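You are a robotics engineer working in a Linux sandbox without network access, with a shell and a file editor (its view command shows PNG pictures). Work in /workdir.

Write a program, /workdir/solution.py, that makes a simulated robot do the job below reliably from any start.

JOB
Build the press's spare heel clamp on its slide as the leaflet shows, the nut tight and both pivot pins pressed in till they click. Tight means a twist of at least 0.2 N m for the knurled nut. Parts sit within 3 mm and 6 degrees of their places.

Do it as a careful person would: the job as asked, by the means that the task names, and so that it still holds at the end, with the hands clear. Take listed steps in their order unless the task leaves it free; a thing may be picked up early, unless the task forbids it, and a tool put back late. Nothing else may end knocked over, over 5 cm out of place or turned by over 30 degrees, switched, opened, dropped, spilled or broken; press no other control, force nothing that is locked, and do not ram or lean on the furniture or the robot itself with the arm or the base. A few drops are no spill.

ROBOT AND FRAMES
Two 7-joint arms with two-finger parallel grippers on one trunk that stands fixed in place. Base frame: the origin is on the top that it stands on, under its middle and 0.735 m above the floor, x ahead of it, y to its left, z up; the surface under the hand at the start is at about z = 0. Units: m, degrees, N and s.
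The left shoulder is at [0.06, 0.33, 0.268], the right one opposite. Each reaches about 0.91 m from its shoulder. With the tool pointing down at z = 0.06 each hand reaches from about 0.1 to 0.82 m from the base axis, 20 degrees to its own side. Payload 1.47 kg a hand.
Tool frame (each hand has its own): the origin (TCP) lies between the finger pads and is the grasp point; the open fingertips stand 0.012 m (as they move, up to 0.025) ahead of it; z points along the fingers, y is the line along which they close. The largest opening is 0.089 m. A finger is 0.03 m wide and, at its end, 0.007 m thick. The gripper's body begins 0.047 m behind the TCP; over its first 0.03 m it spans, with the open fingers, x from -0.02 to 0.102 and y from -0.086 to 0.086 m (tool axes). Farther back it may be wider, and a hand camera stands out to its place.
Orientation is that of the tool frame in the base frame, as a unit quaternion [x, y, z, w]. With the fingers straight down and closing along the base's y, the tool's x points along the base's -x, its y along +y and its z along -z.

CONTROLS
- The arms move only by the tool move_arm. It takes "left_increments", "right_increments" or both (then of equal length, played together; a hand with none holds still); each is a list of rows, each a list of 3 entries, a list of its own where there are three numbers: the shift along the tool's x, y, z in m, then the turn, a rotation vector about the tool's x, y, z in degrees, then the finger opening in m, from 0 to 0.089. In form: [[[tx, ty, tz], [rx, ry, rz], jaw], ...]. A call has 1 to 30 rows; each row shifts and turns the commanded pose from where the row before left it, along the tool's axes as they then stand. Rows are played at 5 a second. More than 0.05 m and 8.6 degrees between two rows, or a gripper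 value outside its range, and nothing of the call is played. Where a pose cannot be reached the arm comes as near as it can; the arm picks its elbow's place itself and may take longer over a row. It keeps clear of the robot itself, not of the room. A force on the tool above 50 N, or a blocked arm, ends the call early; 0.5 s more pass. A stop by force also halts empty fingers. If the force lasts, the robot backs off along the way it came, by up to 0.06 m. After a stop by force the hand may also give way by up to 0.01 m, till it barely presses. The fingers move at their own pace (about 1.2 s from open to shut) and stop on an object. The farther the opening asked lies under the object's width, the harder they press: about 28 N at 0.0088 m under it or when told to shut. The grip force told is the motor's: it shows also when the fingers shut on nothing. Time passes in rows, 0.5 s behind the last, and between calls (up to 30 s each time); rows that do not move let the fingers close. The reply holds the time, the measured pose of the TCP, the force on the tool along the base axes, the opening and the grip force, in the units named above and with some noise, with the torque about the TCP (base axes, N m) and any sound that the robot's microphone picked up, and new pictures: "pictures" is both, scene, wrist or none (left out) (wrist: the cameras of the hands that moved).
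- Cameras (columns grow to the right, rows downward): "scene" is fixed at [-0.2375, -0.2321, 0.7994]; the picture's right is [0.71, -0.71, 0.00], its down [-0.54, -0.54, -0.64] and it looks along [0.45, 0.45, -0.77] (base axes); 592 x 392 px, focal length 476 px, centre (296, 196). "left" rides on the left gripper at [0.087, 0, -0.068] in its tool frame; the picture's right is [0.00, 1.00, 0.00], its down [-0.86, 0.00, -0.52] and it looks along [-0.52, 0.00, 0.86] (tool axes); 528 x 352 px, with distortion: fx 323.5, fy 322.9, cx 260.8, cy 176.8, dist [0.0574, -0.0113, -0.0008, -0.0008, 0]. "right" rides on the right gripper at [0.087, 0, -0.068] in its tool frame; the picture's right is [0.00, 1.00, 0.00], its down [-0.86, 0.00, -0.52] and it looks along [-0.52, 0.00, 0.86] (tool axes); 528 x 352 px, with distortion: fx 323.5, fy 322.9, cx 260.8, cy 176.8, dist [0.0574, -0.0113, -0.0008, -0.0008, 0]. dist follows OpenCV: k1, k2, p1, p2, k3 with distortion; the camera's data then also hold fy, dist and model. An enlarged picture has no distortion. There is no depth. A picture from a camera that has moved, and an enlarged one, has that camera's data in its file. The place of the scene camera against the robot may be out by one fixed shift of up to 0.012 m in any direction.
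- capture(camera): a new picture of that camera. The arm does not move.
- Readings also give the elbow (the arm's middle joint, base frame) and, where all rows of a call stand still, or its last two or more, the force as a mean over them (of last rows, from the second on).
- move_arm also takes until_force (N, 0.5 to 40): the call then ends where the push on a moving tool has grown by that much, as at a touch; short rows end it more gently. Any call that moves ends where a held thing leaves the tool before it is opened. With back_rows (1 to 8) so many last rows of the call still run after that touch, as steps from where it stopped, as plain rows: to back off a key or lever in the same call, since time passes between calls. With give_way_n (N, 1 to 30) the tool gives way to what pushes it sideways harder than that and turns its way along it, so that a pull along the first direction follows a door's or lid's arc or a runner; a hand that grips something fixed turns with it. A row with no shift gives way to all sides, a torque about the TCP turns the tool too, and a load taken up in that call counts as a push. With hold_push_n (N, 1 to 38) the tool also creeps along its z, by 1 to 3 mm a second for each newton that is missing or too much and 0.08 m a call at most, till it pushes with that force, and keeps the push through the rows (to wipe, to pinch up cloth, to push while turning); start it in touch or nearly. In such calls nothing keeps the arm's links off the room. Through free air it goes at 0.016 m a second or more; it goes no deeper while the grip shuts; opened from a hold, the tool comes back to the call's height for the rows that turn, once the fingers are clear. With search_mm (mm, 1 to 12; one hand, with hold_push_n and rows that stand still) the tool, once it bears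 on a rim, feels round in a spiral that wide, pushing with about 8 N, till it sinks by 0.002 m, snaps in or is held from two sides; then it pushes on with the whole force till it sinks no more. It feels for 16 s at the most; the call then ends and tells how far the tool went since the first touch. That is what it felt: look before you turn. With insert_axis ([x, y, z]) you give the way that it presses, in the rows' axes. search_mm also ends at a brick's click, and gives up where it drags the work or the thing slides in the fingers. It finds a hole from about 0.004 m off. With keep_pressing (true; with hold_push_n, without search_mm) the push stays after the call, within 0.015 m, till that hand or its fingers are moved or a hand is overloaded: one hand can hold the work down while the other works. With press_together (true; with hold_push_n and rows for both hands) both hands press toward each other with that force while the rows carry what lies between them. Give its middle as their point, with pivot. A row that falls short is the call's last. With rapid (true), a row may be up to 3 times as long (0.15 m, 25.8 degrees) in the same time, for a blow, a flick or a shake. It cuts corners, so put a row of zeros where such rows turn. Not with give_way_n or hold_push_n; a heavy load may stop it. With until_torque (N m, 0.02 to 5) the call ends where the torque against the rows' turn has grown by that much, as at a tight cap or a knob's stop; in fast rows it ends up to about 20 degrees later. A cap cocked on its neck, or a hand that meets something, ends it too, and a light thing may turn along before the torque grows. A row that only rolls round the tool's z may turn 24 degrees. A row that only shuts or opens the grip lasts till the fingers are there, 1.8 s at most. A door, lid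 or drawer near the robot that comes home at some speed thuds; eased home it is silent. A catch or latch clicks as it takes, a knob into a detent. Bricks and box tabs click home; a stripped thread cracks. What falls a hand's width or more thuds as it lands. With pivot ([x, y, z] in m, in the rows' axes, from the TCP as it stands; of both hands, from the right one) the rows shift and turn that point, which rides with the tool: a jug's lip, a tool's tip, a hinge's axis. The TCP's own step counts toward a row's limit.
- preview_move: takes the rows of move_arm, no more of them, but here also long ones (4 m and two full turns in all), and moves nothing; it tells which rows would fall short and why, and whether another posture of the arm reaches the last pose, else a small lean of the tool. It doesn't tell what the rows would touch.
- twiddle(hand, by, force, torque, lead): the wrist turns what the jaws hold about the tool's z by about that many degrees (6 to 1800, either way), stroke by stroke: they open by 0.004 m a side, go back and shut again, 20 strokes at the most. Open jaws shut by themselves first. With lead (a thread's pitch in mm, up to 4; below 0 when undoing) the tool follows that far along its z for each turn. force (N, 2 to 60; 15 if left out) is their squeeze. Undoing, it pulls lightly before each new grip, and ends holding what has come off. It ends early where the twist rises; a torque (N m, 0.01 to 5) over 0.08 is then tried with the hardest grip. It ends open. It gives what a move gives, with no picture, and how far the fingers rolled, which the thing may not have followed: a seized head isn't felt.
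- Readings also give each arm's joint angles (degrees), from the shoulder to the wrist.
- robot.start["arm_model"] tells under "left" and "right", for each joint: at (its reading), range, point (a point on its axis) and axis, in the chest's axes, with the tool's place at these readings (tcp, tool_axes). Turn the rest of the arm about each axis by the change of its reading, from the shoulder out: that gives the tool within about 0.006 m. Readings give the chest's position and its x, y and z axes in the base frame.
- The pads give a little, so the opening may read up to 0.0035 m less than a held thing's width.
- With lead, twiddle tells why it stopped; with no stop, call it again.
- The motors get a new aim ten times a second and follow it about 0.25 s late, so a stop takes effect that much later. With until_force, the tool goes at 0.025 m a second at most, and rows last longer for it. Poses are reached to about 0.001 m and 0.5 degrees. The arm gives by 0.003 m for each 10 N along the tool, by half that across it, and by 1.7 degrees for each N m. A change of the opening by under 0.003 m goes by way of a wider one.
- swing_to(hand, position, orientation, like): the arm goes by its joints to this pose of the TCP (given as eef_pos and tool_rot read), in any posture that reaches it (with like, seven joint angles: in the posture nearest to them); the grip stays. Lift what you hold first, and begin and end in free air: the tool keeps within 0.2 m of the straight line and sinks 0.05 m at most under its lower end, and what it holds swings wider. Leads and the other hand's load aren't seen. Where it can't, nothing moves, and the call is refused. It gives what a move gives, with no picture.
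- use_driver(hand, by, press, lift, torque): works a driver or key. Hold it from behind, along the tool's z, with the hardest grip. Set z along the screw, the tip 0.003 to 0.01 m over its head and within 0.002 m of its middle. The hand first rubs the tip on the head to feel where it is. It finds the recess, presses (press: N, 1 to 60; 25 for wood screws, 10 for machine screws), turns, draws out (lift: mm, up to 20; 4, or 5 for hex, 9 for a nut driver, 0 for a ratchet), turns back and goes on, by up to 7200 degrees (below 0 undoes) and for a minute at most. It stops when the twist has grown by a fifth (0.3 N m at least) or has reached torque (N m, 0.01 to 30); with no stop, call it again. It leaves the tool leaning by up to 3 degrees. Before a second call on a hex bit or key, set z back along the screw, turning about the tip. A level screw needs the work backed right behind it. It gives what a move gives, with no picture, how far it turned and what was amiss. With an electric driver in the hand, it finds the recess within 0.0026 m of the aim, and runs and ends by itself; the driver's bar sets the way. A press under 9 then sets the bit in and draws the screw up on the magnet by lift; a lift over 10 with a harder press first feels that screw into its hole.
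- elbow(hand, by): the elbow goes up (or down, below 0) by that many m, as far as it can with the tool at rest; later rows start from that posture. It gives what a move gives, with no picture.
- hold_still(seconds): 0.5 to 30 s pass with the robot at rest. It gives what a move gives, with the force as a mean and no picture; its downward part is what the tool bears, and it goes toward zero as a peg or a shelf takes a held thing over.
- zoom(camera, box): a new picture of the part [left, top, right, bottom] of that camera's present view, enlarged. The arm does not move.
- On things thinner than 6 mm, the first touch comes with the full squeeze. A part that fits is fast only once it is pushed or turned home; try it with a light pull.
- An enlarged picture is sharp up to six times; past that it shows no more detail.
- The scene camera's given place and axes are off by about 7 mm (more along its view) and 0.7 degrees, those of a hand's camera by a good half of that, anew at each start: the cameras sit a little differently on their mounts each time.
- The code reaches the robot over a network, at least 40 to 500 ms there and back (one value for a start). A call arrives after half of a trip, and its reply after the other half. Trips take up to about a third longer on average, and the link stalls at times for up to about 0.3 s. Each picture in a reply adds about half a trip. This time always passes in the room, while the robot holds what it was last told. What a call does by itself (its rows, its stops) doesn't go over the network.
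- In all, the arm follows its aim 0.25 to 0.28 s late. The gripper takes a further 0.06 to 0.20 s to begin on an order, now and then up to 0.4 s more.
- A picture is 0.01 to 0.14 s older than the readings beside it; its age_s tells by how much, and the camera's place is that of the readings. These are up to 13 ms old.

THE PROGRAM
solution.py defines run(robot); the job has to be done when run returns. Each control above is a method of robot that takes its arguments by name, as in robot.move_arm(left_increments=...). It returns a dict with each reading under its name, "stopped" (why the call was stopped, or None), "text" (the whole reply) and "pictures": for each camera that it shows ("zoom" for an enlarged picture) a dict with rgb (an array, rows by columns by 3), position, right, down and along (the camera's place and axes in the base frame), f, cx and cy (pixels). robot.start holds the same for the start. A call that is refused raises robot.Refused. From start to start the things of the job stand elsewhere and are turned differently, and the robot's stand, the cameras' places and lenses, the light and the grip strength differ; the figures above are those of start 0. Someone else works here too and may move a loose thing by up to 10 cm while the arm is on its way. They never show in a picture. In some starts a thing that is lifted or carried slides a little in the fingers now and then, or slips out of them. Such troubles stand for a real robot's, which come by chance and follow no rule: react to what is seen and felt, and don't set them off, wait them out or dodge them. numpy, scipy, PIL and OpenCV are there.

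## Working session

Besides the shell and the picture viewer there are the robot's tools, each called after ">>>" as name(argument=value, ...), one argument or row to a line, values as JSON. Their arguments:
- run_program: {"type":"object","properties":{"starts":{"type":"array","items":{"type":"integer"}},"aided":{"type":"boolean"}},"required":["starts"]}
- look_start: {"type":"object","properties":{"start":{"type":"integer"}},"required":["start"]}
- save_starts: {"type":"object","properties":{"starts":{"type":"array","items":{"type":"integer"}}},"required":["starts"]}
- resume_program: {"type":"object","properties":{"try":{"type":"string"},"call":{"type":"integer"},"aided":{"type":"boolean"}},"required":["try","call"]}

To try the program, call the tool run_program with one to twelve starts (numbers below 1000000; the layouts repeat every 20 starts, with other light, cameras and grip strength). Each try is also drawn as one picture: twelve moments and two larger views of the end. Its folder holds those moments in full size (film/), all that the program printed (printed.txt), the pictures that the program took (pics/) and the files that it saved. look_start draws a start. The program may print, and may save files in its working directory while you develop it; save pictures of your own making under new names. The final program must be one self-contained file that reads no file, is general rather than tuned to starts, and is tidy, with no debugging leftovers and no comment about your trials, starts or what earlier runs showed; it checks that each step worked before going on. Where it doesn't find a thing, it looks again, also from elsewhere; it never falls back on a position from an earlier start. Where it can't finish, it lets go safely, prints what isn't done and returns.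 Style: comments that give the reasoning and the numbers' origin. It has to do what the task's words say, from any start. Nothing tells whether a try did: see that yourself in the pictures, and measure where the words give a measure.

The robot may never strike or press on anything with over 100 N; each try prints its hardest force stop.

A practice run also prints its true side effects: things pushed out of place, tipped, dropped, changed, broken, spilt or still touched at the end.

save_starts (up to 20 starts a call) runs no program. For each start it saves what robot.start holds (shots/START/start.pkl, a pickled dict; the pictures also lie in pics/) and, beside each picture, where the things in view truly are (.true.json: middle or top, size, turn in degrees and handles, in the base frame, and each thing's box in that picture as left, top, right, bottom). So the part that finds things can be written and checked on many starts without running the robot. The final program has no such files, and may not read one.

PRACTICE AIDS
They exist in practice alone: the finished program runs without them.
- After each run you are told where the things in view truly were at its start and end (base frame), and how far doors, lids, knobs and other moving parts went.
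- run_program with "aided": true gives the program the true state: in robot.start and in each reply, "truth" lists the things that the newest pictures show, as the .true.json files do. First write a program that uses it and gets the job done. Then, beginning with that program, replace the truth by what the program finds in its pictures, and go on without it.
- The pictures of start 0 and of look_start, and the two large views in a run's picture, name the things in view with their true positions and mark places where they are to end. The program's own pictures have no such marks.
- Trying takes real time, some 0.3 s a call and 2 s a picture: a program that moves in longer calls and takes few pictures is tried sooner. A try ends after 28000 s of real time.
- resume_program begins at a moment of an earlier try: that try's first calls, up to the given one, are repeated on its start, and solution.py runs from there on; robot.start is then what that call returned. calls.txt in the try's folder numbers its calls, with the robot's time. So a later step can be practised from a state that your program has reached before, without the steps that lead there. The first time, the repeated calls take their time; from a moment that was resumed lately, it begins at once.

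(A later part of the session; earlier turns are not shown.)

```bash
cd /workdir && cat src/a_geom.py src/b_solid.py src/c_models.py
```

```text
import contextlib
import dataclasses
import functools
import itertools
from types import SimpleNamespace

import cv2
import numpy as np
from scipy.spatial.transform import Rotation


# ---------------------------------------------------------------- poses

def pose(at=(0, 0, 0), turn=(0, 0, 0)):
    """4 x 4 pose from a position and a rotation vector."""
    T = np.eye(4)
    T[:3, :3] = cv2.Rodrigues(np.radians(np.asarray(turn, float)))[0]
    T[:3, 3] = at
    return T


def flat(x=0.0, y=0.0, z=0.0, yaw=0.0):
    return pose((x, y, z), (0, 0, yaw))


def downward(x=0.0, y=0.0, z=0.0, yaw=0.0):
    """Tool pose with the fingers straight down and the camera's side toward yaw."""
    return flat(x, y, z, yaw) @ np.diag([1.0, -1.0, -1.0, 1.0])


def inv(T):
    return np.linalg.inv(T)


def carry(T, points):
    return np.asarray(points, float) @ T[:3, :3].T + T[:3, 3]


def turn_of(T):
    return Rotation.from_matrix(T[:3, :3]).as_rotvec(degrees=True)


def yaw_of(T):
    return np.degrees(np.arctan2(T[1, 0] - T[0, 1], T[0, 0] + T[1, 1]))


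def tilt_of(T):
    return np.degrees(np.arccos(np.clip(T[2, 2], -1, 1)))


def wrap(angle):
    return (angle + 180) % 360 - 180


def norm(v):
    return np.linalg.norm(v, axis=-1)


def unit(v):
    return v / np.maximum(norm(v), 1e-9)[..., None]


def arc(x, y, r, start, end, count):
    a = np.radians(np.linspace(start, end, count))
    return np.c_[x + r * np.cos(a), y + r * np.sin(a)]


def rounded(x0, x1, y0, y1, r):
    """Outline of a rectangle with round corners."""
    return np.vstack([arc(x1 - r, y1 - r, r, 0, 90, 7), arc(x0 + r, y1 - r, r, 90, 180, 7),
                      arc(x0 + r, y0 + r, r, 180, 270, 7), arc(x1 - r, y0 + r, r, 270, 360, 7)])
# ---------------------------------------------------------------- shapes

class Solid:
    """A part as a union of upright prisms and turned bodies, less its bores.

    It gives the edges that a camera should see and tells what it hides."""

    def __init__(self, spacing):
        self.spacing = spacing  # between the points sampled along an edge
        self.cells = min(5, 20 / spacing)  # raster cells per mm in a prism's inside test
        self.prisms, self.bodies, self.bores = [], [], []
        self.points, self.tangents = np.zeros((0, 3)), np.zeros((0, 3))

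    def _add_edge(self, outline, z, spacing):
        loop = np.vstack([outline, outline[:1]])
        steps = np.diff(loop, axis=0)
        run = np.r_[0, np.cumsum(norm(steps))]
        count = max(8, int(run[-1] / spacing))
        at = (np.arange(count) + 0.5) * run[-1] / count
        k = np.searchsorted(run, at) - 1
        along = unit(steps[k])
        xy = loop[k] + along * (at - run[k])[:, None]
        self.points = np.vstack([self.points, np.c_[xy, np.full(count, z)]])
        self.tangents = np.vstack([self.tangents, np.c_[along, np.zeros(count)]])

    def _add_circle(self, x, y, r, z):
        self._add_edge(arc(x, y, r, 0, 358, 180), z, min(self.spacing, r / 3))

    def prism(self, outline, z0, z1):
        outline = np.asarray(outline, float)
        corner = outline.min(0) - 3 / self.cells
        cells = (outline - corner) * self.cells
        raster = np.zeros(np.ceil(cells.max(0)[::-1] + 3).astype(int), np.uint8)
        cv2.fillPoly(raster, [np.round(cells).astype(np.int32)], 1)
        self.prisms.append((outline, z0, z1, corner, cv2.erode(raster, None) > 0))
        self._add_edge(outline, z1, self.spacing)
        self._add_edge(outline, z0, 2.5 * self.spacing)  # a foot blurs into its shadow: fewer samples
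        return self

    def body(self, x, y, profile, faint=()):
        """Turned body from (radius, z) pairs, z rising; `faint` lists the corners that show no edge."""
        self.bodies.append((np.array([x, y], float), np.array(profile, float)))
        for k, (r, z) in enumerate(profile):
            if k not in faint:
                self._add_circle(x, y, r, z)
        return self

    def bore(self, x, y, r, z0, z1):
        self.bores.append((np.array([x, y], float), r, z0, z1))
        self._add_circle(x, y, r, z1)
        return self

    def printed(self, start, end):
        """A line printed on the surface."""
        start, end = np.asarray(start, float), np.asarray(end, float)
        points = np.linspace(start, end, int(norm(end - start) / self.spacing))
        self.points = np.vstack([self.points, points])
        self.tangents = np.vstack([self.tangents, np.tile(unit(end - start), (len(points), 1))])

    def contains(self, points):
        xy, z = points[..., :2], points[..., 2]
        inside = np.zeros(z.shape, bool)
        for _, z0, z1, corner, raster in self.prisms:
            level = (z > z0) & (z < z1)
            cell = np.clip(np.round((xy[level] - corner) * self.cells).astype(int), 0, np.array(raster.shape[::-1]) - 1)
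            inside[level] |= raster[cell[:, 1], cell[:, 0]]
        for centre, profile in self.bodies:
            level = (z > profile[0, 1]) & (z < profile[-1, 1])
            inside[level] |= norm(xy[level] - centre) < np.interp(z[level], profile[:, 1], profile[:, 0]) - 0.15
        for centre, r, z0, z1 in self.bores:
            inside[inside] = (norm(xy[inside] - centre) > r + 0.15) | (z[inside] < z0) | (z[inside] > z1)
        return inside

    def hides(self, points, eye):
        """Which of the points this solid hides from the eye (all in its own frame)."""
        steps = np.r_[0.5, 1, 1.7, np.arange(2.5, 20, 1.5), np.arange(20, 80, 3.0)]
        return self.contains(points[:, None] + unit(eye - points)[:, None] * steps[:, None]).any(1)

    def edges(self, eye):
        """Points and tangents of the edges in sight of the eye, with the turned bodies' flanks."""
        points, tangents = [self.points], [self.tangents]
        for centre, profile in self.bodies:
            to_eye = eye[:2] - centre
            for (r0, z0), (r1, z1) in zip(profile[:-1], profile[1:]):
                if r0 != r1 or z1 - z0 < 3 or norm(to_eye) < 2 * r0:
                    continue
                z = np.arange(z0 + 1, z1 - 0.5, min(self.spacing, 1.5))
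                for side in (-1, 1):
                    a = np.arctan2(to_eye[1], to_eye[0]) + side * np.arccos(r0 / norm(to_eye))
                    xy = centre + r0 * np.array([np.cos(a), np.sin(a)])
                    points.append(np.c_[np.tile(xy, (len(z), 1)), z])
                    tangents.append(np.tile([0.0, 0.0, 1.0], (len(z), 1)))
        points, tangents = np.vstack(points), np.vstack(tangents)
        seen = ~self.hides(points, eye)
        return points[seen], tangents[seen]

    def patches(self):
        """Flat or convex pieces of the surface, as corner points, that together fill the silhouette."""
        pieces = []
        for outline, z0, z1, _, _ in self.prisms[:1]:  # further prisms are fittings of another colour
            outline = cv2.approxPolyDP(outline.astype(np.float32), 0.5, True)[:, 0]
            foot, top = (np.c_[outline, np.full(len(outline), z)] for z in (z0, z1))
            pieces += [(foot, False), (top, False)]
            pieces += [(np.array([foot[k - 1], foot[k], top[k], top[k - 1]]), False) for k in range(len(top))]
        for centre, profile in [] if self.prisms else self.bodies:
            rims = [np.c_[arc(*centre, r, 0, 345, 24), np.full(24, z)] for r, z in profile]
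            pieces += [(np.vstack(pair), True) for pair in zip(rims[:-1], rims[1:])]
        return pieces
# All sizes below were measured on the parts with the hand cameras.

def make_slide():
    """Origin: on the bench, on the axis of the boss; x points to the threaded stud."""
    slide = Solid(4).prism(rounded(-62, 128, -98, 98, 10), 0, 18)
    slide.body(0, 0, [(10, 18), (10, 26)]).bore(0, 0, 5.1, 2, 26)
    slide.body(71, 0, [(3.85, 18), (3.85, 42), (3, 44)], faint=[1])
    for side in (-1, 1):
        slide.bore(20, side * 68, 4.25, 2, 18)
        slide.body(-14, side * 66, [(4, 18), (4, 25.5), (1.9, 28.7)], faint=[1])
        slide.prism([(56, side * 18.6), (88, side * 18.6), (88, side * 22.6), (56, side * 22.6)], 18, 25)
        for x in (-52.2, 117.8):
            slide.body(x, side * 88, [(3.8, 18), (3.8, 20.7)], faint=[0])
    return slide


def make_band():
    """Origin: under the hole in the tab; the open end points to -x."""
    wall = np.vstack([[(-113, -41)], arc(-61, 0, 41, -90, 90, 37), [(-113, 41), (-113, 34.1)],
                      arc(-61, 0, 31.1, 90, -90, 37), [(-113, -34.1)]])
    return Solid(2).prism(wall, 0, 36).prism(rounded(-27, 16.8, -15.8, 15.8, 4), 0, 10).bore(0, 0, 4.8, -1, 10)


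def make_arm(side):
    """Origin: under the pivot hole. The green arm (side -1) mirrors the red one."""
    outline = np.array([(-62, -25.7), (-60, -2), (-46, 10), (0, 15), (16, 11), (94, 3), (99, -2), (99, -10),
                        (94, -15), (16, -13), (-38, -14), (-44, -25.7)]) * (1, side)
    arm = Solid(2).prism(outline, 0, 12).bore(0, 0, 4.5, -1, 12).bore(-34, -2 * side, 4.65, -1, 12)
    return arm.body(88, -6 * side, [(4, 12), (4, 23.5), (1.7, 26.7)], faint=[1])


def make_leaflet_grid():
    """The lines between the leaflet's pictures, on its sloping face."""
    def on_face(y, up):
        return -97 + 0.443 * up, y, 0.895 * up

    grid = Solid(6)
    for up in (5, 98, 183):
        grid.printed(on_face(-203, up), on_face(203, up))
    for y, up in ((-203, 5), (-101, 98), (0, 5), (101, 98), (203, 5)):
        grid.printed(on_face(y, up), on_face(y, 183))
    return grid


SLIDE = make_slide()
BAND = make_band()
RING = Solid(1.5).body(0, 0, [(17.95, 0), (17.95, 12)]).bore(0, 0, 10.5, -1, 12)
NUT = Solid(1.2).body(0, 0, [(8, 0), (13.6, 4), (13.6, 16.3), (12.25, 18)], faint=[0]).bore(0, 0, 4.4, -1, 18)
TIE_BAR = Solid(2).prism(rounded(-74, 74, -10, 10, 9.99), 0, 10).bore(62, 0, 4.9, -1, 10).bore(-62, 0, 4.9, -1, 10)
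# A pin's origin lies under its collar.
LAST_PIN = Solid(1.2).body(0, 0, [(3, -24), (4.8, -21), (4.8, -0.01), (14, 0), (14, 10.5), (12.8, 12), (5, 12.01),
                                  (5, 41.5), (2.7, 44)], faint=[1, 2, 7])
PIVOT_PIN = Solid(1).body(0, 0, [(2.2, -24), (4, -21), (4, -0.01), (9, 0), (9, 2), (7.4, 2.01), (7.4, 12.7),
                                 (9, 12.71), (9, 15.2), (8.5, 16)], faint=[1, 2, 5, 6, 8])
PIN_BLOCK = Solid(3).prism(rounded(-75, 75, -22, 22, 4), 0, 28)
BLOCK_TOP = 28

# What the hands must keep off. The leaflet is a wedge on its side: x runs from its front to its back.
LEAFLET = Solid(50).prism([(-97, 0), (97, 0), (48, 265), (34, 265)], -210, 210)
LEAFLET_UPRIGHT = pose(turn=(90, 0, 0))
LEAFLET_GRID = make_leaflet_grid()
TRUNK = Solid(50).prism(rounded(-115, 68, -28, 28, 5), 70, 115).body(0, 0, [(48, 0), (48, 75), (21, 76), (21, 400)])
ARM_BASE = Solid(50).body(0, 0, [(65, 0), (65, 12), (48, 13), (48, 200)])
SHOULDER = {"left": np.array([60, 330, 268.0]), "right": np.array([60, -330, 268.0])}


def fingertip(width):
    """How far the fingertips stand ahead of the TCP: they swing on links as the jaws move."""
    return np.interp(width, [0, 20, 36, 60, 75, 89], [24.4, 25.2, 24.6, 21.3, 17.6, 12.5])


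def hand_boxes(width):
    """The gripper as boxes (x0, x1, y0, y1, z0, z1) in the tool frame, the fingers first."""
    tip, half = fingertip(width), width / 2
    finger = [(-15, 15, half, half + 7.3, tip - 42, tip),             # pad plate
              (-7.5, 7.5, half + 7, half + 13.5, tip - 42, tip - 11),  # bar on its back
              (-14, 14, half + 3, half + 18, -47, tip - 40)]           # knuckle
    link = [(-7, 7, half + 18, half + 32, -60, tip - 48), (-7, 7, half + 32, min(half + 55, 86), -75, tip - 57)]
    pairs = [b for x0, x1, y0, y1, z0, z1 in finger + link for b in ((x0, x1, y0, y1, z0, z1), (x0, x1, -y1, -y0, z0, z1))]
    return pairs + [(-30, 30, -54, 54, -90, -45), (-50, 50, -54, 54, -190, -90), (60, 110, -16, 16, -110, -62)]
```

```bash
cd /workdir && cat src/d_vision.py
```

```text
# ---------------------------------------------------------------- seeing

# Hue range (degrees), saturation range and brightness range (bench = 1) once the bench is balanced to BENCH_TINT.
BENCH_TINT = np.array([1.0, 0.93, 0.79], np.float32)
COLOURS = {
    "red": ((-25, 11), (0.36, 1), (0.12, 9)),
    "orange": ((10, 33), (0.62, 1), (0.12, 9)),
    "brass": ((29, 62), (0.48, 1), (0.2, 9)),
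    "wood": ((20, 44), (0.36, 0.8), (0.25, 9)),
    "green": ((85, 175), (0.25, 1), (0.08, 9)),
    "slate": ((170, 280), (0.04, 0.6), (0.12, 0.95)),
    "black": ((0, 360), (0, 1), (0, 0.48)),
    "steel": ((0, 360), (0, 0.12), (0.3, 9)),
}


class View:
    """One undistorted picture with its camera; for a hand camera also the tool's pose and the fingers' mask."""

    def __init__(self, picture, mount_error=None, tool=None, width=None):
        self.rgb = np.ascontiguousarray(picture["rgb"])
        self.size = np.array(self.rgb.shape[1::-1])
        self.f, self.centre = picture["f"], np.array([picture["cx"], picture["cy"]])
        self.stated = pose(1000 * np.array(picture["position"]))
        self.stated[:3, :3] = Rotation.from_matrix(np.c_[picture["right"], picture["down"], picture["along"]]).as_matrix()
        self.camera = self.stated if mount_error is None else self.stated @ mount_error
        self.tool = tool
        self.tones = 16 * np.sqrt(self.rgb.astype(np.float32) + 4)  # the root lifts edges between dark faces
        self.fingers = np.zeros(self.rgb.shape[:2], np.uint8)
        for x0, x1, y0, y1, z0, z1 in [] if tool is None else hand_boxes(width)[:6]:
            corners = list(itertools.product((x0 - 1, x1 + 1), (y0 - 0.7, y1 + 0.7), (z0, z1 + 1)))
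            cv2.fillConvexPoly(self.fingers, cv2.convexHull(self.project(carry(tool, corners)).astype(np.int32)), 1)
        self._hsv = None

    @property
    def eye(self):
        return self.camera[:3, 3]

    def project(self, points, camera=None):
        camera = self.camera if camera is None else camera
        local = (np.asarray(points, float) - camera[:3, 3]) @ camera[:3, :3]
        return local[..., :2] / np.maximum(local[..., 2:], 1) * self.f + self.centre

    def on_level(self, pixel, z):
        """Where the pixel's ray meets the height z (far off if it does not point down)."""
        ray = self.camera[:3, :3] @ np.r_[(np.asarray(pixel) - self.centre) / self.f, 1]
        return self.eye + ray * (z - self.eye[2]) / min(ray[2], -0.01)

    def scale(self, point):
        """Pixels per mm at a point."""
        return self.f / max((point - self.eye) @ self.camera[:3, 2], 1)

    def shows(self, pixels):
        cell = np.clip(pixels, 0, self.size - 1).astype(int)
        return ((pixels > 2) & (pixels < self.size - 2)).all(-1) & (self.fingers[cell[..., 1], cell[..., 0]] == 0)

    def mask(self, colour):
        if self._hsv is None:
            smooth = cv2.GaussianBlur(self.rgb, (0, 0), 0.8).astype(np.float32)
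            raw = cv2.cvtColor(smooth, cv2.COLOR_RGB2HSV)
            bench = (raw[..., 0] > 15) & (raw[..., 0] < 90) & (raw[..., 1] > 0.08) & (raw[..., 1] < 0.42) & (raw[..., 2] > 60)
            tint = np.median(smooth[bench], axis=0) if bench.mean() > 0.05 else 160 * BENCH_TINT
            self._hsv = cv2.cvtColor(smooth * (BENCH_TINT / tint), cv2.COLOR_RGB2HSV)
        (h0, h1), (s0, s1), (v0, v1) = COLOURS[colour]
        h, s, v = cv2.split(self._hsv)
        return ((h - h0) % 360 <= h1 - h0) & (s >= s0) & (s <= s1) & (v >= v0) & (v <= v1) & (self.fingers == 0)

    def nearest_edges(self, pixels, normals, reach):
        """Offset along each normal to the likeliest edge within reach (pixels), and that edge's contrast."""
        steps = np.arange(-np.ceil(reach) - 2, np.ceil(reach) + 2.1, 0.5)
        line = pixels[:, None] + normals[:, None] * steps[:, None] - 0.5
        aside = 1.2 * normals[:, None, ::-1] * (1, -1)
        profile = sum(cv2.remap(self.tones, (line + k * aside).astype(np.float32), None, cv2.INTER_LINEAR,
                                borderMode=cv2.BORDER_REPLICATE) for k in (-1, 0, 1)) / 3
        contrast, steps = norm(profile[:, 4:] - profile[:, :-4]), steps[3:-3]
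        before, here, after = contrast[:, :-2], contrast[:, 1:-1], contrast[:, 2:]
        peaks = here * ((here > before) & (here >= after) & (here > EDGE_CONTRAST))
        best = np.arange(len(pixels)), (np.sqrt(peaks) * np.exp(-(steps / reach) ** 2)).argmax(1)
        bend = np.minimum(before[best] - 2 * here[best] + after[best], -1e-6)
        return steps[best[1]] + np.clip(0.25 * (before[best] - after[best]) / bend, -0.5, 0.5), peaks[best]


EDGE_CONTRAST = 8  # about three times the cameras' grain on the scale of View.tones
# How far a fit may stray from its first guess: shifts along, then turns about the axes of the frame it works in.
ON_BENCH = (50, 50, 0.3, 0.1, 0.1, 30)
IN_JAWS = (3, 0.5, 3, 0.5, 5, 3)


def match_edges(solid, T, view, reach, others=()):
    """The solid's edge points in sight, their pixels and normals, and the picture's edges next to them."""
    points, tangents = solid.edges(carry(inv(T), view.eye))
    world = carry(T, points)
    keep = view.shows(view.project(world)) & (world[:, 2] > -2)
    for other, place in others:
        keep[keep] = ~other.hides(carry(inv(place), world[keep]), carry(inv(place), view.eye))
    if keep.sum() < 8:
        return None
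    points, pixels = points[keep], view.project(world[keep])
    normals = unit(view.project(carry(T, points + 0.1 * tangents[keep])) - pixels)[:, ::-1] * (1, -1)
    scale = view.scale(world[keep].mean(0))
    offsets, contrast = view.nearest_edges(pixels, normals, max(2, reach * scale))
    return SimpleNamespace(points=points, pixels=pixels, normals=normals, offsets=offsets, contrast=contrast,
                           scale=scale, view=view, share=keep.mean())


def support(solid, T, view, others=(), pixels=0.8):
    """The share of the solid's visible edges that the picture bears out."""
    found = match_edges(solid, T, view, 0.6, others)
    if found is None:
        return 0.0
    close = (found.contrast > 0) & (np.abs(found.offsets) < max(pixels, 0.35 * found.scale))
    return close.mean() * min(1, found.share / 0.3)


def fit(solid, T, views, reaches, freedom=ON_BENCH, axes=None, others=(), mount=False):
    """Moves the pose T till the solid's edges lie on those of the pictures (robust Gauss-Newton).

    The steps are taken in the frame `axes`. With `mount`, the camera's place on the hand is fitted as well and
    the views are updated."""
    axes = pose(carry(T, solid.points.mean(0))) if axes is None else axes
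    first, cameras = inv(axes) @ T, [view.camera for view in views]
    stiffness = 1 / np.array(tuple(freedom) + (MOUNT_FREEDOM if mount else ())) ** 2
    state = np.zeros(len(stiffness))

    def placed(x):
        return axes @ pose(x[:3], x[3:6]) @ first

    def camera_of(x, k):
        return cameras[k] @ pose(x[6:9], x[9:]) if mount else cameras[k]

    for reach in reaches:
        rows, misses, weights = [], [], []
        for k, view in enumerate(views):
            found = match_edges(solid, placed(state), view, reach, others)
            if found is None:
                continue
            moved = [view.project(carry(placed(x), found.points), camera_of(x, k)) for x in state + 0.01 * np.eye(len(state))]
            rows.append(((np.array(moved) - found.pixels) * found.normals).sum(2).T / (0.01 * found.scale))
            misses.append(found.offsets / found.scale)
            weights.append(np.minimum(found.contrast / 40, 1))
        if not rows:
            break
        rows, misses, weights = np.vstack(rows), np.concatenate(misses), np.concatenate(weights)
        step = np.zeros(len(state))
        for spread in reach * np.linspace(1, 0.3, 5):
            # Neighbouring samples err alike, so each counts as no better than about half the reach.
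            w = weights / (1 + ((misses - rows @ step) / spread) ** 2) ** 2 / (0.5 * reach) ** 2
            step = np.linalg.solve(rows.T @ (rows * w[:, None]) + np.diag(stiffness), rows.T @ (w * misses) - stiffness * state)
        state += step
        for k, view in enumerate(views):
            view.camera = camera_of(state, k)
    return placed(state)


MOUNT_FREEDOM = (4, 4, 4, 0.5, 0.5, 0.5)  # the stated error of a hand camera


def silhouette(pieces, T, view, shrink):
    """The pieces drawn at the pose T in a picture shrunk by that factor, and the drawing's corner in it."""
    pixels = view.project(carry(T, np.vstack([corners for corners, _ in pieces]))) * shrink
    corner = np.floor(pixels.min(0)).astype(int) - 4
    drawing = np.zeros(np.minimum(np.ceil(pixels.max(0)).astype(int) + 4 - corner, 600)[::-1], np.uint8)
    ends = np.cumsum([len(corners) for corners, _ in pieces])
    for polygon, (_, convex) in zip(np.split(((pixels - corner - 0.5) * 8).astype(np.int32), ends), pieces):
        cv2.fillPoly(drawing, [cv2.convexHull(polygon) if convex else polygon], 1, shift=3)
    return drawing.astype(np.float32), corner


def find(solid, colour, lies, view, near=None, within=np.inf):
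    """Places where the picture shows the solid, best first, as (score, pose).

    `lies` are its possible attitudes on the bench. Their silhouettes are slid over each patch of the solid's
    colour; the best matches are then fitted to the edges, and the score joins colour and edges."""
    middle = (solid.points.min(0) + solid.points.max(0)) / 2
    length = np.ptp(solid.points, axis=0).max()
    height = carry(lies[0], middle)[2]
    scale = view.scale(view.on_level(view.size / 2, height) if near is None else np.r_[near[:2], height])
    shrink = min(1, 70 / (length * scale))
    span = length * scale * shrink
    coloured = cv2.resize(view.mask(colour).astype(np.float32), None, fx=shrink, fy=shrink, interpolation=cv2.INTER_AREA)
    hidden = cv2.resize(view.fingers.astype(np.float32), coloured.shape[::-1], interpolation=cv2.INTER_AREA)
    pad, slack = 700, int(0.4 * span) + 2
    padded = np.pad(coloured + 0.3 * hidden, pad, constant_values=0.3)  # what is out of sight may be either
    density = cv2.GaussianBlur(coloured, (0, 0), max(1, span / 5), borderType=cv2.BORDER_CONSTANT)
    rows, columns = np.nonzero((density == cv2.dilate(density, np.ones((5, 5)))) & (density > 0.08))
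    seeds = [view.on_level((np.array([columns[k], rows[k]]) + 0.5) / shrink, height)
             for k in np.argsort(-density[rows, columns])]
    seeds = [s for s in seeds if norm(s[:2]) < 1100 and (near is None or norm(s[:2] - near[:2]) < within + length / 2)]
    pieces, results = solid.patches(), []
    for seed in seeds[:8]:
        guesses = []
        for lie in lies:
            T = pose(np.r_[(seed - carry(lie, middle))[:2], 0]) @ lie
            drawing, corner = silhouette(pieces, T, view, shrink)
            left, top = np.clip(corner + pad - slack, 0, None)
            window = padded[top:top + drawing.shape[0] + 2 * slack, left:left + drawing.shape[1] + 2 * slack]
            if window.shape != (drawing.shape[0] + 2 * slack, drawing.shape[1] + 2 * slack):
                continue
            rim = cv2.dilate(drawing, np.ones((7, 7))) - drawing
            likeness = cv2.matchTemplate(window, drawing / max(drawing.sum(), 1) - rim / max(rim.sum(), 1), cv2.TM_CCORR)
            _, best, _, shift = cv2.minMaxLoc(likeness)
            centre = carry(T, middle)
            moved = view.on_level(view.project(centre) + (np.array(shift) - slack) / shrink, centre[2])
            guesses.append((best, pose(moved - centre) @ T))
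        guesses.sort(key=lambda guess: -guess[0])
        tried = []
        for likeness, T in guesses:
            if likeness < max(0.3, 0.8 * guesses[0][0]) or len(tried) == 4:
                break
            if all(norm(turn_of(inv(T) @ other)) > 25 for other in tried):
                tried.append(T)
                T = fit(solid, T, [view], np.array([5, 4, 3, 2, 1.2, 0.8]) * (1 if length > 100 else 0.6))
                results.append((0.75 * support(solid, T, view) + 0.25 * likeness, T))
    return sorted(results, key=lambda result: -result[0])


def turned(lie, period=360, step=8):
    """One attitude at every heading."""
    return [flat(yaw=yaw) @ lie for yaw in np.arange(0, period, step)]
```

```bash
cd /workdir && cat src/e_motion.py
```

```text
# ---------------------------------------------------------------- moving

class Setback(Exception):
    """A step did not go as planned; it may be tried again."""


class Slipped(Setback):
    """The held part has left the fingers."""


@functools.lru_cache(maxsize=None)
def hand_points(width, margin):
    """Points over the gripper's undersides and flanks, widened sideways by the margin."""
    points = []
    for k, (x0, x1, y0, y1, z0, z1) in enumerate(hand_boxes(width)):
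        step, grow, sink = (4.5, margin, 0) if k < 4 else (8, margin, 1) if k < 10 else (22, margin + 6, 6)
        x, y = (np.linspace(a - grow, b + grow, int((b - a + 2 * grow) / step) + 2) for a, b in ((x0, x1), (y0, y1)))
        points += itertools.product(x, y, [z1 + sink] if k < 10 else [z1 + sink, (z0 + z1) / 2, z0])
    return np.array(points)


class Bench:
    """What is known to stand where: name -> (solid, pose)."""

    def __init__(self):
        self.things = {"trunk": (TRUNK, flat())}
        for side, shoulder in SHOULDER.items():
            self.things[side + " base"] = (ARM_BASE, flat(*shoulder[:2]))

    def touches(self, points, but=()):
        for name, (solid, T) in self.things.items():
            if name not in but:
                local = carry(inv(T), points)
                near = ((local > solid.points.min(0) - solid.spacing) & (local < solid.points.max(0) + solid.spacing)).all(1)
                if near.any() and solid.contains(local[near]).any():
                    return True
        return False

    def clearance(self, T, width, but=()):
        """Roughly how much room the gripper has at the pose T: 0 if it would touch something."""
        for margin in (9, 5, 3, 1.5):
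            if not self.touches(carry(T, hand_points(width, margin)), but):
                return margin
        return 0


class Linkage:
    """One arm's joints, from the robot's arm model: foretells the postures that the arm takes along a path."""

    # Balls round the upper arm (3), the forearm (4), the wrist (2), the gripper (2) and the camera.
    RADII = np.array([75, 75, 85, 70, 60, 60, 65, 55, 55, 65, 75, 35])

    def __init__(self, model, chest):
        self.zero, self.limits = np.array(model["at"]), np.array(model["range"])
        self.axes, self.points = np.array(model["axis"]), 1000 * np.array(model["point"]) + chest
        self.tool = pose(1000 * np.array(model["tcp"]) + chest)
        self.tool[:3, :3] = Rotation.from_matrix(np.transpose(model["tool_axes"])).as_matrix()

    def forward(self, joints):
        """The tool's pose, and each joint's axis and a point on it."""
        T, axes, points = np.eye(4), [], []
        for axis, point, angle in zip(self.axes, self.points, joints - self.zero):
            axes.append(T[:3, :3] @ axis)
            points.append(carry(T, point))
            turn = pose(turn=axis * angle)
            turn[:3, 3] = point - turn[:3, :3] @ point
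            T = T @ turn
        return T @ self.tool, np.array(axes), np.array(points)

    def jacobian(self, joints):
        T, axes, points = self.forward(joints)
        return T, np.vstack([np.cross(axes, T[:3, 3] - points).T / 1000, axes.T])

    def step_to(self, joints, goal):
        """The posture that reaches a nearby goal with the least turning, as the robot picks it; None if none does."""
        for _ in range(10):
            T, jacobian = self.jacobian(joints)
            miss = np.r_[(goal[:3, 3] - T[:3, 3]) / 1000, np.radians(turn_of(goal @ inv(T)))]
            if norm(miss) < 0.001:
                return joints
            change = np.degrees(np.linalg.pinv(jacobian) @ miss)
            free = ~(((joints <= self.limits[:, 0]) & (change < 0)) | ((joints >= self.limits[:, 1]) & (change > 0)))
            if not free.all():
                change = np.degrees(np.linalg.pinv(jacobian * free) @ miss)
            joints = np.clip(joints + change / max(1, np.abs(change).max() / 20), *self.limits.T)
        return None

    def at_limit(self, joints):
        return bool(((joints < self.limits[:, 0] + 1) | (joints > self.limits[:, 1] - 1)).any() or abs(joints[6]) > 168)

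    def raising_elbow(self, joints):
        """The postures through which the elbow gets to its highest while the tool stays."""
        goal, postures = self.forward(joints)[0], [joints]
        for _ in range(60):
            swivel = 5 * np.linalg.svd(self.jacobian(postures[-1])[1])[2][-1]
            tries = [self.step_to(postures[-1] + sign * swivel, goal) for sign in (-1, 1)]
            best = max([postures[-1]] + [q for q in tries if q is not None and not self.at_limit(q)], key=self.elbow_height)
            if self.elbow_height(best) < self.elbow_height(postures[-1]) + 0.5:
                break
            postures.append(best)
        return postures

    def elbow_height(self, joints):
        return self.forward(joints)[2][3, 2]

    def balls(self, joints):
        T, axes, (shoulder, _, upper, elbow, wrist, _, _) = self.forward(joints)
        toward_elbow = axes[4] * np.sign(axes[4] @ (elbow - wrist))
        return np.vstack([shoulder + np.outer([0.45, 0.8], upper - shoulder), elbow,
                          wrist + np.outer([310, 210, 105, 0], toward_elbow),
                          carry(T, [(0, 0, -260), (0, 0, -190), (0, 0, -120), (0, 0, -45), (90, 0, -80)])])


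class Hand:
    """One arm. Rows act on the commanded pose, which the robot does not report, so it is tracked here as `aim`."""

    SCATTER = 0.6  # the joints settle in steps of about 0.15 degrees: the tool stands this far from its aim

    def __init__(self, robot, side):
        self.robot, self.side, self.shoulder = robot, side, SHOULDER[side]
        self.jaw, self.mount_error, self.calibrated, self.parked = 89, np.eye(4), False, False
        self.linkage = Linkage(robot.start["arm_model"][side], 1000 * np.array(robot.start["chest position"]))
        self.lens = robot.start["pictures"][side]
        self.read(robot.start)
        self.reset_aim()

    def read(self, reply):
        self.reply = reply
        self.T = pose(1000 * np.array(reply[self.side + "_eef_pos"]))
        self.T[:3, :3] = Rotation.from_quat(reply[self.side + "_tool_rot"]).as_matrix()
        self.width = 1000 * reply[self.side + "_width"]
        self.force = np.array(reply[self.side + "_wrist_force"])
        self.moment = np.array(reply[self.side + "_moment"])
        self.joints = np.array(reply[self.side + "_joint angles"])

    def reset_aim(self):
        self.aim, self.doubt, self.turn_samples = self.T.copy(), self.SCATTER ** 2, 1

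    def correct_aim(self, travel):
        """Averages the scattered readings into the aim (a scalar Kalman filter); only valid without load."""
        self.doubt += (0.003 * travel) ** 2 + 0.01
        gain = self.doubt / (self.doubt + self.SCATTER ** 2)
        self.doubt *= 1 - gain
        self.turn_samples = min(self.turn_samples + 1, 5)
        miss = inv(self.aim) @ self.T
        self.aim = self.aim @ pose(gain * miss[:3, 3], turn_of(miss) / self.turn_samples)

    def rows(self, poses, jaws):
        steps = [inv(a) @ b for a, b in zip([self.aim] + poses, poses)]
        return {self.side + "_increments": [[np.round(step[:3, 3] / 1000, 7).tolist(), np.round(turn_of(step), 5).tolist(),
                                             float(jaw) / 1000] for step, jaw in zip(steps, jaws)]}

    def play(self, poses, jaws=None, **options):
        """Moves through the poses, one a row. Returns whether a stop that was asked for ended the move."""
        jaws = [self.jaw] * len(poses) if jaws is None else jaws
        for k in range(0, len(poses), 30):
            start, end = self.aim, poses[k:k + 30][-1]
            self.read(self.robot.move_arm(**self.rows(poses[k:k + 30], jaws[k:k + 30]), **options))
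            self.jaw = jaws[k:k + 30][-1]
            stopped = self.reply["stopped"] or ""
            miss = inv(end) @ self.T
            astray = norm(miss[:3, 3]) > 6 or norm(turn_of(miss)) > 2.5
            if stopped or astray or "hold_push_n" in options:
                self.reset_aim()
            else:
                self.aim = end.copy()
                if norm(self.force[:2]) < 2.5 and self.force[2] < 2:
                    self.correct_aim(norm(end[:3, 3] - start[:3, 3]))
            if "left the tool" in stopped:
                raise Slipped("the part slipped out of the fingers")
            if stopped and options:
                return True
            if stopped or (astray and not options):
                raise Setback(f"the {self.side} hand did not get to its goal {stopped}")
        return False

    def line(self, goal, step, **options):
        """Straight to the goal in rows of at most `step`."""
        change = inv(self.aim) @ goal
        count = int(max(norm(change[:3, 3]) / step, norm(turn_of(change)) / 5)) + 1
        return self.play([self.aim @ pose(s * change[:3, 3], s * turn_of(change))
                          for s in np.arange(1, count + 1) / count], **options)

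    def rise(self, by, step=10, **options):
        return self.line(flat(z=by) @ self.aim, step, **options)

    def grip(self, width):
        self.play([self.aim], [width])

    def rest(self):
        """Lets the arm settle; the force and the moment are then means."""
        self.read(self.robot.hold_still(seconds=0.5))

    def polar(self, T):
        """A pose as azimuth, radius and height about the shoulder, yaw against the azimuth, and lean (2 numbers).

        Joint 7 ends where that yaw is near 180, so paths in these numbers never run into its stop."""
        dx, dy = T[:2, 3] - self.shoulder[:2]
        azimuth, yaw = np.degrees(np.arctan2(dy, dx)), yaw_of(T @ downward())
        lean = turn_of(flat(yaw=-azimuth) @ T @ inv(downward(yaw=yaw - azimuth)))
        return np.r_[azimuth, np.hypot(dx, dy), T[2, 3], wrap(yaw - azimuth), lean[:2]]

    def from_polar(self, q):
        return flat(*self.shoulder[:2], 0, q[0]) @ pose((q[1], 0, q[2]), (q[4], q[5], 0)) @ downward(yaw=q[3])

    def sweep(self, start, goal, step=40.0, turn=8.0):
        """Poses on an arc round the shoulder from start (left out) to goal."""
        a, b = self.polar(start), self.polar(goal)
        d = b - a
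        way = norm([np.radians(d[0]) * max(a[1], b[1]), d[1], d[2]])
        leaning = norm(d[4:]) + abs(np.radians(d[0])) * max(norm(a[4:]), norm(b[4:]))
        count = int(max(way / step, (abs(d[0] + d[3]) + leaning) / turn)) + 1
        return [self.from_polar(a + d * k / count) for k in range(1, count + 1)]

    def strain(self, T):
        """A cost for an awkward pose: the arm folded (limit 135) or stretched (limit 648), or joint 7 near its end."""
        flange = carry(T, (0, 0, -247)) - self.shoulder  # joint 6 lies 247 behind the TCP and 76 aside
        outward = unit(flange * (1, 1, 0))
        stretch = norm(flange - 76 * unit(outward - T[:3, 2] * (outward @ T[:3, 2])))
        twist = abs(self.polar(T)[3])
        if stretch > 640 or twist > 165:
            return np.inf
        return max(0, 150 - stretch) / 20 + max(0, stretch - 400) / 150 + max(0, twist - 125) / 12 + twist / 400

    def reaches(self, goals):
        """Asks the robot whether it can go through these poses."""
        poses = []
        for goal in goals:
            poses += self.sweep(poses[-1] if poses else self.aim, goal, 150, 60)
        try:
            return "every row is in reach" in self.robot.preview_move(**self.rows(poses, [self.jaw] * len(poses)))["text"]
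        except self.robot.Refused:
            return False

    def look(self, at=None):
        """A picture from this hand's camera, enlarged round the given points if there are any."""
        size = np.array(self.lens["rgb"].shape[1::-1])
        low, high = np.zeros(2), size
        if at is not None:
            local = carry(inv(self.T @ CAMERA_MOUNT @ self.mount_error), at)
            pixels = local[:, :2] / np.maximum(local[:, 2:], 1) * self.lens["f"] + (self.lens["cx"], self.lens["cy"])
            half = size * np.clip((np.ptp(pixels, axis=0) / size).max(), 0.25, 1) / 2
            centre = np.clip((pixels.min(0) + pixels.max(0)) / 2, half, size - half)
            low, high = centre - half, centre + half
        reply = self.robot.zoom(camera=self.side, box=[int(round(v)) for v in (*low, *high)])
        return View(reply["pictures"]["zoom"], self.mount_error, self.T, self.width)


CAMERA_MOUNT = pose((86.5, 0, -68), (0, -31.13, 0)) @ flat(yaw=90)  # columns: right, down, along in tool axes
```

```bash
cd /workdir && cat src/f_parts.py src/g_job.py src/h_run.py src/z_dev.py build.sh dev.py ed.py sheet.py
```

```text
# ---------------------------------------------------------------- the leaflet's steps

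@dataclasses.dataclass
class Grasp:
    """Where the pads' middle meets a part (its frame), and how the tool is turned and pitched about that point."""
    at: tuple
    yaw: float
    pitch: float
    tips: float  # height of the fingers' lowest corner in the part's frame
    cost: float = 0.0

    def tool(self, width):
        pitch = np.radians(self.pitch)
        beyond = (self.at[2] - self.tips - 12 * abs(np.sin(pitch))) / np.cos(pitch)  # 12: half a rounded fingertip
        return downward(*self.at, self.yaw) @ pose(turn=(0, self.pitch, 0)) @ flat(z=beyond - fingertip(width))


@dataclasses.dataclass
class Part:
    name: str
    solid: Solid
    colour: str
    seat: np.ndarray  # its pose on the slide
    symmetry: int     # the turn about its z that leaves it the same; 0 for round parts
    width: float      # between the shut jaws
    depth: float      # how far above its seat it first meets its stud, boss or hole
    grasps: list
    wide_berth: tuple = (0, 0, 0)  # sideways offset on the way down, to pass the band's wall

    @property
    def foot(self):
        return self.solid.points[:, 2].min()

    def box(self, T, margin):
        low, high = self.solid.points.min(0) - (margin, margin, 0), self.solid.points.max(0) + (margin, margin, 0)
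        return carry(T, list(itertools.product(*zip(low, high))))


def grasps(places, tips, pitch_cost):
    """Grasps at each (point, yaw, cost), upright or pitched; a pitched tool gets closer to the arm's own base."""
    return [Grasp(at, yaw, pitch, tips, cost + pitch_cost * abs(pitch) / 10)
            for at, yaw, cost in places for pitch in (0, -10, 10, -20, 20)]


def clamp_parts():
    """The parts in the leaflet's order, steps 2 to 8."""
    def arm(name, colour, side):
        # Gripped just behind its centre of mass, square to the mean of the two tapering flanks.
        places = [((32, -1.8 * side, 7), yaw - 3.7 * side, 0) for yaw in (0, 180)]
        return Part(name, make_arm(side), colour, flat(20, 68 * side, 18), 360, 23.7, 11,
                    grasps(places, 2.2, 1.0), (0, 4 * side, 0))

    def pivot_pin(name, side):
        return Part(name, PIVOT_PIN, "black", flat(20, 68 * side, 30), 0, 18, 24, grasps([((0, 0, 9), 0, 0)], 0.6, 2.0))

    # The band is held by the crown of its wall, in line with the tab; the inner pad rests on its two edges.
    crown = [((-27, 0, 29), yaw, 0) for yaw in (-90, 90)]
    # The bar is held off its middle where the nut would be in the fingers' way.
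    along_bar = [((x, 0, 6), yaw, abs(x) / 60) for x in (0, -18, 18) for yaw in (0, 180)]
    return [
        Part("height ring", RING, "brass", flat(0, 0, 18), 0, 35.6, 8, grasps([((0, 0, 7), 0, 0)], 2.2, 1.0)),
        Part("last pin", LAST_PIN, "steel", flat(0, 0, 30), 0, 10, 20, grasps([((0, 0, 29), 0, 0)], 14.5, 0.6)),
        Part("heel band", BAND, "orange", flat(71, 0, 18), 360, 13, 26, grasps(crown, 20, 1.0)),
        Part("knurled nut", NUT, "brass", flat(71, 0, 28), 0, 27.4, 16, grasps([((0, 0, 11), 0, 0)], 6, 1.5)),
        arm("red arm", "red", 1),
        arm("green arm", "green", -1),
        pivot_pin("red arm's pivot pin", 1),
        pivot_pin("green arm's pivot pin", -1),
        Part("tie bar", TIE_BAR, "brass", flat(108, 0, 30, 90), 180, 19.8, 15, grasps(along_bar, 2.2, 1.2)),
    ]
# ---------------------------------------------------------------- the job

HIGH = 330  # a TCP this high clears the leaflet, the tallest thing on the bench
ALL_ROUND = unit(np.array([d for d in itertools.product((-1.0, 0.0, 1.0), repeat=3) if any(d)]))
BACK_WALL = Solid(100).prism([(505, -1500), (1500, -1500), (1500, 1500), (505, 1500)], 0, 2000)  # in the slide's frame


class Workplace:
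    """Both hands and what they know of the bench: getting about, and finding things."""

    def __init__(self, robot):
        self.robot = robot
        self.hands = [Hand(robot, "left"), Hand(robot, "right")]
        self.bench = Bench()
        self.slide = None

    # -- getting about

    def collides(self, hand, joints, T, load=None, but=()):
        """Would the arm meet the other arm or the room? With T, the gripper and its load are tested too."""
        other = self.hands[hand is self.hands[0]]
        balls, radii = hand.linkage.balls(joints), Linkage.RADII
        if (norm(balls[:, None] - other.linkage.balls(other.joints)) < radii[:, None] + radii + 15).any():
            return True
        points = (balls[:9, None] + radii[:9, None, None] * ALL_ROUND).reshape(-1, 3)
        if T is not None:
            own = hand_points(round(max(hand.jaw, hand.width)), 9)
            points = np.vstack([points, carry(T, own if load is None else np.vstack([own, load])) - (0, 0, 6)])
        return self.bench.touches(points, but)

    def follow(self, hand, joints, poses, strict, gripper=True, load=None, but=()):
        """The posture at the end of the poses, or None if the arm would not get there freely.

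        At a joint's end the robot swings the elbow in a way that is hard to foretell; `strict` rules that out."""
        strict = strict and not hand.linkage.at_limit(joints)
        leaving = self.collides(hand, joints, None)  # a posture may begin within the safety margins
        for T in poses:
            joints = hand.linkage.step_to(joints, T)
            if joints is None or (strict and hand.linkage.at_limit(joints)):
                return None
            if not self.collides(hand, joints, T if gripper else None, load, but):
                leaving = False
            elif not leaving or T is poses[min(2, len(poses) - 1)]:
                return None
        return joints

    def route(self, hand, joints, start, goal, strict, load=None, but=()):
        """Corners of a free way up, across and down to the goal, no higher than needed, and the posture there.

        `load` holds a carried part's points in the tool frame."""
        hang = 0 if load is None else max(0, load[:, 2].max() - 25)
        # At 95 the fingertips pass over the other things on the bench, which stand up to 60 tall.
        lowest = 95 + hang if norm(goal[:2, 3] - start[:2, 3]) > 30 else 0
        for height in sorted({max(h, min(start[2, 3], goal[2, 3])) for h in (lowest, 115 + hang, 170 + hang, 250, HIGH + hang)}):
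            above_start, above_goal = (flat(z=max(0, height - T[2, 3])) @ T for T in (start, goal))
            corners, posture = [start], joints
            for corner, across in ((above_start, False), (above_goal, True), (goal, False)):
                if posture is not None and not np.allclose(corners[-1], corner):
                    posture = self.follow(hand, posture, hand.sweep(corners[-1], corner, 25, 14), strict, across, load, but)
                    corners.append(corner)
            if posture is not None:
                return corners[1:] or [goal], posture
        return None, None

    def try_travel(self, hand, goal, strict=True, load=None, but=()):
        corners, _ = self.route(hand, hand.joints, hand.aim, goal, strict, load, but)
        if corners is None or not hand.reaches(corners):
            return False
        hand.parked = False
        step = 40 if load is None else 22  # a carried part is moved gently
        hand.play([T for a, b in zip([hand.aim] + corners, corners) for T in hand.sweep(a, b, step)] + [goal])
        return True

    def travel(self, hand, goal, load=None, but=()):
        if not any(self.try_travel(hand, goal, strict, load, but) for strict in (True, False)):
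            raise Setback(f"the {hand.side} hand has no free way")

    def raise_elbow(self, hand):
        """The elbow drifts sideways from move to move; this brings it back up."""
        postures = list(itertools.takewhile(lambda q: not self.collides(hand, q, None), hand.linkage.raising_elbow(hand.joints)))
        if len(postures) > 7:
            rise = hand.linkage.elbow_height(postures[-1]) - hand.linkage.elbow_height(postures[0])
            with contextlib.suppress(self.robot.Refused):
                hand.read(self.robot.elbow(hand=hand.side, by=round(rise / 1000, 4)))
                hand.reset_aim()

    def park(self, hand):
        """Moves the hand up and to its own side, well clear of the other hand's work."""
        work = np.array([carry(self.slide, (x, y, 0))[:2] for x in (-100, 130) for y in (-230, 0, 200, 400)])
        toward, outward = hand.polar(self.slide @ downward())[0], np.sign(hand.shoulder[1])
        twist = np.clip(hand.polar(hand.aim)[3], -100, 100)
        spots = [hand.from_polar([toward + outward * turn, 330, HIGH, twist, 0, 0]) for turn in range(40, 141, 10)]
        spots.sort(key=lambda T: abs(hand.polar(T)[0] - toward) - min(400, norm(work - T[:2, 3]).min()))
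        any(self.try_travel(hand, spot, strict) for strict in (True, False) for spot in spots if abs(hand.polar(spot)[0]) < 110)
        hand.parked = True

    def take_turn(self, hand):
        for other in self.hands:
            if other is not hand and not other.parked and self.slide is not None:
                self.park(other)

    def look_at(self, point, distance, hands=None, slant=10, twist=None):
        """Points a hand camera at the point, about `slant` off the vertical, and returns the hand and its picture."""
        choices = []
        for hand in hands or self.hands:
            now = hand.polar(hand.aim)
            for yaw, off in itertools.product(range(0, 360, 20), (0, 15, 31)):
                T = downward(yaw=yaw) @ pose(turn=(0, 31 - off, 0))
                T[:3, 3] = point - carry(T @ CAMERA_MOUNT, (0, 0, distance))
                turn = abs(hand.polar(T)[3] - now[3]) / 200 if twist is None else abs(hand.polar(T)[3] - twist) / 25
                # A wrist high over the shoulder throws the elbow far out behind it.
                cramped = max(0, 300 - norm((carry(T, (0, 0, -247)) - hand.shoulder)[:2])) / 100
                choices.append((hand.strain(T) + abs(off - slant) / 25 + turn + cramped + 0.5 * hand.parked, hand, T))
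        choices = [c for c in sorted(choices, key=lambda c: c[0])[:30] if c[0] < np.inf]
        for strict in (True, False):
            for _, hand, T in choices:
                if not self.bench.touches(carry(T, hand_points(89, 9))):
                    self.take_turn(hand)
                    if self.try_travel(hand, T, strict):
                        return hand, hand.look()
        raise Setback("no camera can get to see that spot")

    # -- finding the fixed things

    def find_slide(self):
        """The scene camera suggests places; a hand camera, kept above the leaflet's height, makes sure."""
        for hand in self.hands:
            hand.rise(max(0, HIGH - hand.T[2, 3]), 40)
        lies = turned(flat())
        scene = View(self.robot.start["pictures"]["scene"])
        spots = [carry(T, (33, 0, 18)) for _, T in find(SLIDE, "slate", lies, scene)]
        spots += [np.array([300.0, y, 18]) for y in (100, -350, 400, -120, -600)]
        seen = []
        for spot in spots:
            if any(norm(spot - old) < 100 for old in seen) or spot[0] < 120:
                continue
            seen.append(spot)
            with contextlib.suppress(Setback):
                for _ in range(2):
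                    _, view = self.look_at(spot, 440, slant=0)
                    found = find(SLIDE, "slate", lies, view)
                    if not found:
                        break
                    score, T = found[0]
                    if score > 0.62:
                        self.set_slide(T)
                        return [view, scene]
                    spot = carry(T, (33, 0, 18))
        raise Setback("the slide was not found")

    def set_slide(self, T):
        self.slide = T
        self.bench.things.update(slide=(SLIDE, T), wall=(BACK_WALL, T))

    def find_leaflet(self, view):
        """Places the leaflet by its dark pictures of the finished clamp (43 up, 76 ahead, 101 aside) and its lines."""
        dark = cv2.morphologyEx(view.mask("black").astype(np.uint8), cv2.MORPH_CLOSE, np.ones((5, 5)))
        dark = cv2.morphologyEx(dark, cv2.MORPH_OPEN, np.ones((7, 7)))
        red, green, found = view.mask("red"), view.mask("green"), [(0, None)]
        for contour in cv2.findContours(dark, cv2.RETR_EXTERNAL, cv2.CHAIN_APPROX_SIMPLE)[0]:
            inside = cv2.fillConvexPoly(np.zeros_like(dark), cv2.convexHull(contour), 1) > 0
            centre = view.on_level(np.argwhere(inside).mean(0)[::-1], 43)
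            if 700 < inside.sum() / view.scale(centre) ** 2 < 8000 and min(red[inside].mean(), green[inside].mean()) > 0.01:
                for aside, yaw in itertools.product((-101, 101), range(-30, 31, 6)):
                    T = flat(*centre[:2], 0, yaw_of(self.slide) + yaw) @ flat(76, aside)
                    T = fit(LEAFLET_GRID, T, [view], (12, 9, 6, 4, 3, 2), (50, 50, 5, 1, 1, 30))
                    found.append((support(LEAFLET_GRID, T, view, pixels=1.8), T))
        score, T = max(found, key=lambda entry: entry[0])
        print('leaflet', round(score, 2), T is not None and xyy(T))  #D
        if score > 0.6:
            self.bench.things["leaflet"] = (LEAFLET, T @ flat(-10) @ LEAFLET_UPRIGHT)  # 10 nearer, to be safe
        return score > 0.6

    def calibrate(self, hand):
        """Finds how the camera really sits on the hand, and where the slide is, from four views round it."""
        views = []
        twists = [115, 40, -40, -115][::1 if hand.polar(hand.aim)[3] > 0 else -1]
        for twist, distance, slant in zip(twists, (270, 230, 300, 250), (31, 15, 31, 15)):
            with contextlib.suppress(Setback):
                views.append(self.look_at(carry(self.slide, (30, 0, 18)), distance, [hand], slant, twist)[1])
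        others = [thing for name, thing in self.bench.things.items() if name not in ("slide", "wall")]
        T = fit(SLIDE, self.slide, views, (9, 7, 5, 4, 3, 2, 1.5, 1, 0.8, 0.8), others=others, mount=True)
        if len(views) < 3 or np.median([support(SLIDE, T, view, others) for view in views]) < 0.5:
            raise Setback(f"the {hand.side} camera's views of the slide do not agree")
        hand.mount_error, hand.calibrated = inv(views[0].stated) @ views[0].camera, True
        self.set_slide(flat(*T[:2, 3], 0, yaw_of(T)))
def run(robot):
    w = Workplace(robot)
    views = w.find_slide()
    print('slide', xyy(w.slide), [w.find_leaflet(v) for v in views])
    for spot in ((130, 0, 0), (20, 300, 0), (20, -190, 0)):
        hand, view = w.look_at(carry(w.slide, spot), 440, slant=0)
        w.find_leaflet(view)
    for hand in w.hands:
        try:
            w.raise_elbow(hand)
            w.calibrate(hand)
            print(hand.side, xyy(w.slide), hand.mount_error[:3, 3], turn_of(hand.mount_error), hand.joints)
        except Setback as e:
            print(e)
import pickle as _pk, traceback as _tb
np.set_printoptions(suppress=True,linewidth=200,precision=2)
def xyy(T): return f'({T[0,3]:.1f},{T[1,3]:.1f},{T[2,3]:.1f},{yaw_of(T):.1f})'
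_LOG=[]
_look=Hand.look
def _look2(self,at=None):
    v=_look(self,at)
    _LOG.append(dict(side=self.side,who=[f.name for f in _tb.extract_stack()[-4:-1]],pic=dict(rgb=cv2.imencode('.png',v.rgb)[1],f=v.f,cx=v.centre[0],cy=v.centre[1],position=v.stated[:3,3]/1000,right=v.stated[:3,0],down=v.stated[:3,1],along=v.stated[:3,2]),mount=self.mount_error,tool=self.T,width=self.width,t=self.reply['t']))
    return v
Hand.look=_look2
_run=run
def run(robot):
    import sys,io
    out=sys.stdout; sys.stdout=open('dbg.txt','w')
    try: _run(robot)
    except Exception:
        _tb.print_exc(file=sys.stdout); out.write('CRASH '+_tb.format_exc()[-200:])
    finally:
        sys.stdout.close(); sys.stdout=out; _pk.dump(_LOG,open('log.pkl','wb'))
#!/bin/bash
# build.sh [dev]
cd /workdir; python3 - "$1" <<'P'
import glob,sys
fs=sorted(glob.glob('src/[a-y]_*.py'))+(['src/z_dev.py'] if sys.argv[1] else [])
if sys.argv[1] not in ('','dev'): fs.append(sys.argv[1])
s='\n\n\n'.join(open(f).read().strip('\n') for f in fs)+'\n'
if not sys.argv[1]: s=''.join(l for l in s.splitlines(True) if not l.rstrip().endswith('#D'))
compile(s,'solution.py','exec'); open('solution.py','w').write(s)
P
import pickle,json,time,glob,sys
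from types import SimpleNamespace
for f in sorted(glob.glob('/workdir/src/[a-y]_*.py')): exec(compile(open(f).read(),f,'exec'))
from sheet import sheet
np.set_printoptions(suppress=True,linewidth=200,precision=2)
def xyy(T): return f'({T[0,3]:.1f},{T[1,3]:.1f},{T[2,3]:.1f},{yaw_of(T):.1f})'
def overlay(view,items,im=None):
    im=view.rgb[...,::-1].copy() if im is None else im
    for S,T in items:
        f=match_edges(S,T,view,.6)
        if f is None: continue
        for p,g in zip(f.pixels,(f.contrast>0)&(abs(f.offsets)<max(.8,.35*f.scale))): cv2.circle(im,tuple(((p-.5)*16).astype(int)),14,(0,255,0) if g else (255,0,255),-1,cv2.LINE_AA,4)
    return im
def truth(i):
    T={}
    for c in ('scene','left','right'):
        for t in json.load(open(f'/workdir/shots/{i%20}/pics/000_{c}.true.json'))['things']: T[(t['name'],tuple(t['centre']))]=t
    return list(T.values())
def load(run):
    L=pickle.load(open(glob.glob(f'/workdir/runs/{run:03d}_*/log.pkl')[0],'rb')); V=[]
    for l in L:
        l['pic']['rgb']=cv2.imdecode(l['pic']['rgb'],1); v=View(l['pic'],l['mount'],l['tool'],l['width']); v.l=l; V.append(v)
    return V
def sub(f,a,b):
    p='/workdir/src/'+f; s=open(p).read(); assert s.count(a)==1,(f,s.count(a),a[:60]); open(p,'w').write(s.replace(a,b))
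def between(f,a,z,b):
    """replace from the start of a up to (not including) z; z=None means to the end"""
    p='/workdir/src/'+f; s=open(p).read(); assert s.count(a)==1,(f,s.count(a),a[:60]); i=s.index(a); j=len(s) if z is None else s.index(z,i+1); open(p,'w').write(s[:i]+b+s[j:])
import sys,cv2,numpy as np
def sheet(ims,cols,out,rot=False,scale=1):
    ims=[cv2.imread(f) if isinstance(f,str) else f for f in ims]
    if rot: ims=[i[::-1,::-1] for i in ims]
    h=max(i.shape[0] for i in ims); w=max(i.shape[1] for i in ims)
    rows=(len(ims)+cols-1)//cols
    S=np.zeros((rows*h,cols*w,3),np.uint8)
    for k,i in enumerate(ims): S[k//cols*h:k//cols*h+i.shape[0],k%cols*w:k%cols*w+i.shape[1]]=i
    if scale!=1: S=cv2.resize(S,None,fx=scale,fy=scale,interpolation=cv2.INTER_AREA if scale<1 else cv2.INTER_CUBIC)
    cv2.imwrite(out,S)
if __name__=='__main__':
    a=sys.argv
    sheet(a[5:],int(a[2]),a[1],a[3]=='1',float(a[4]))
```

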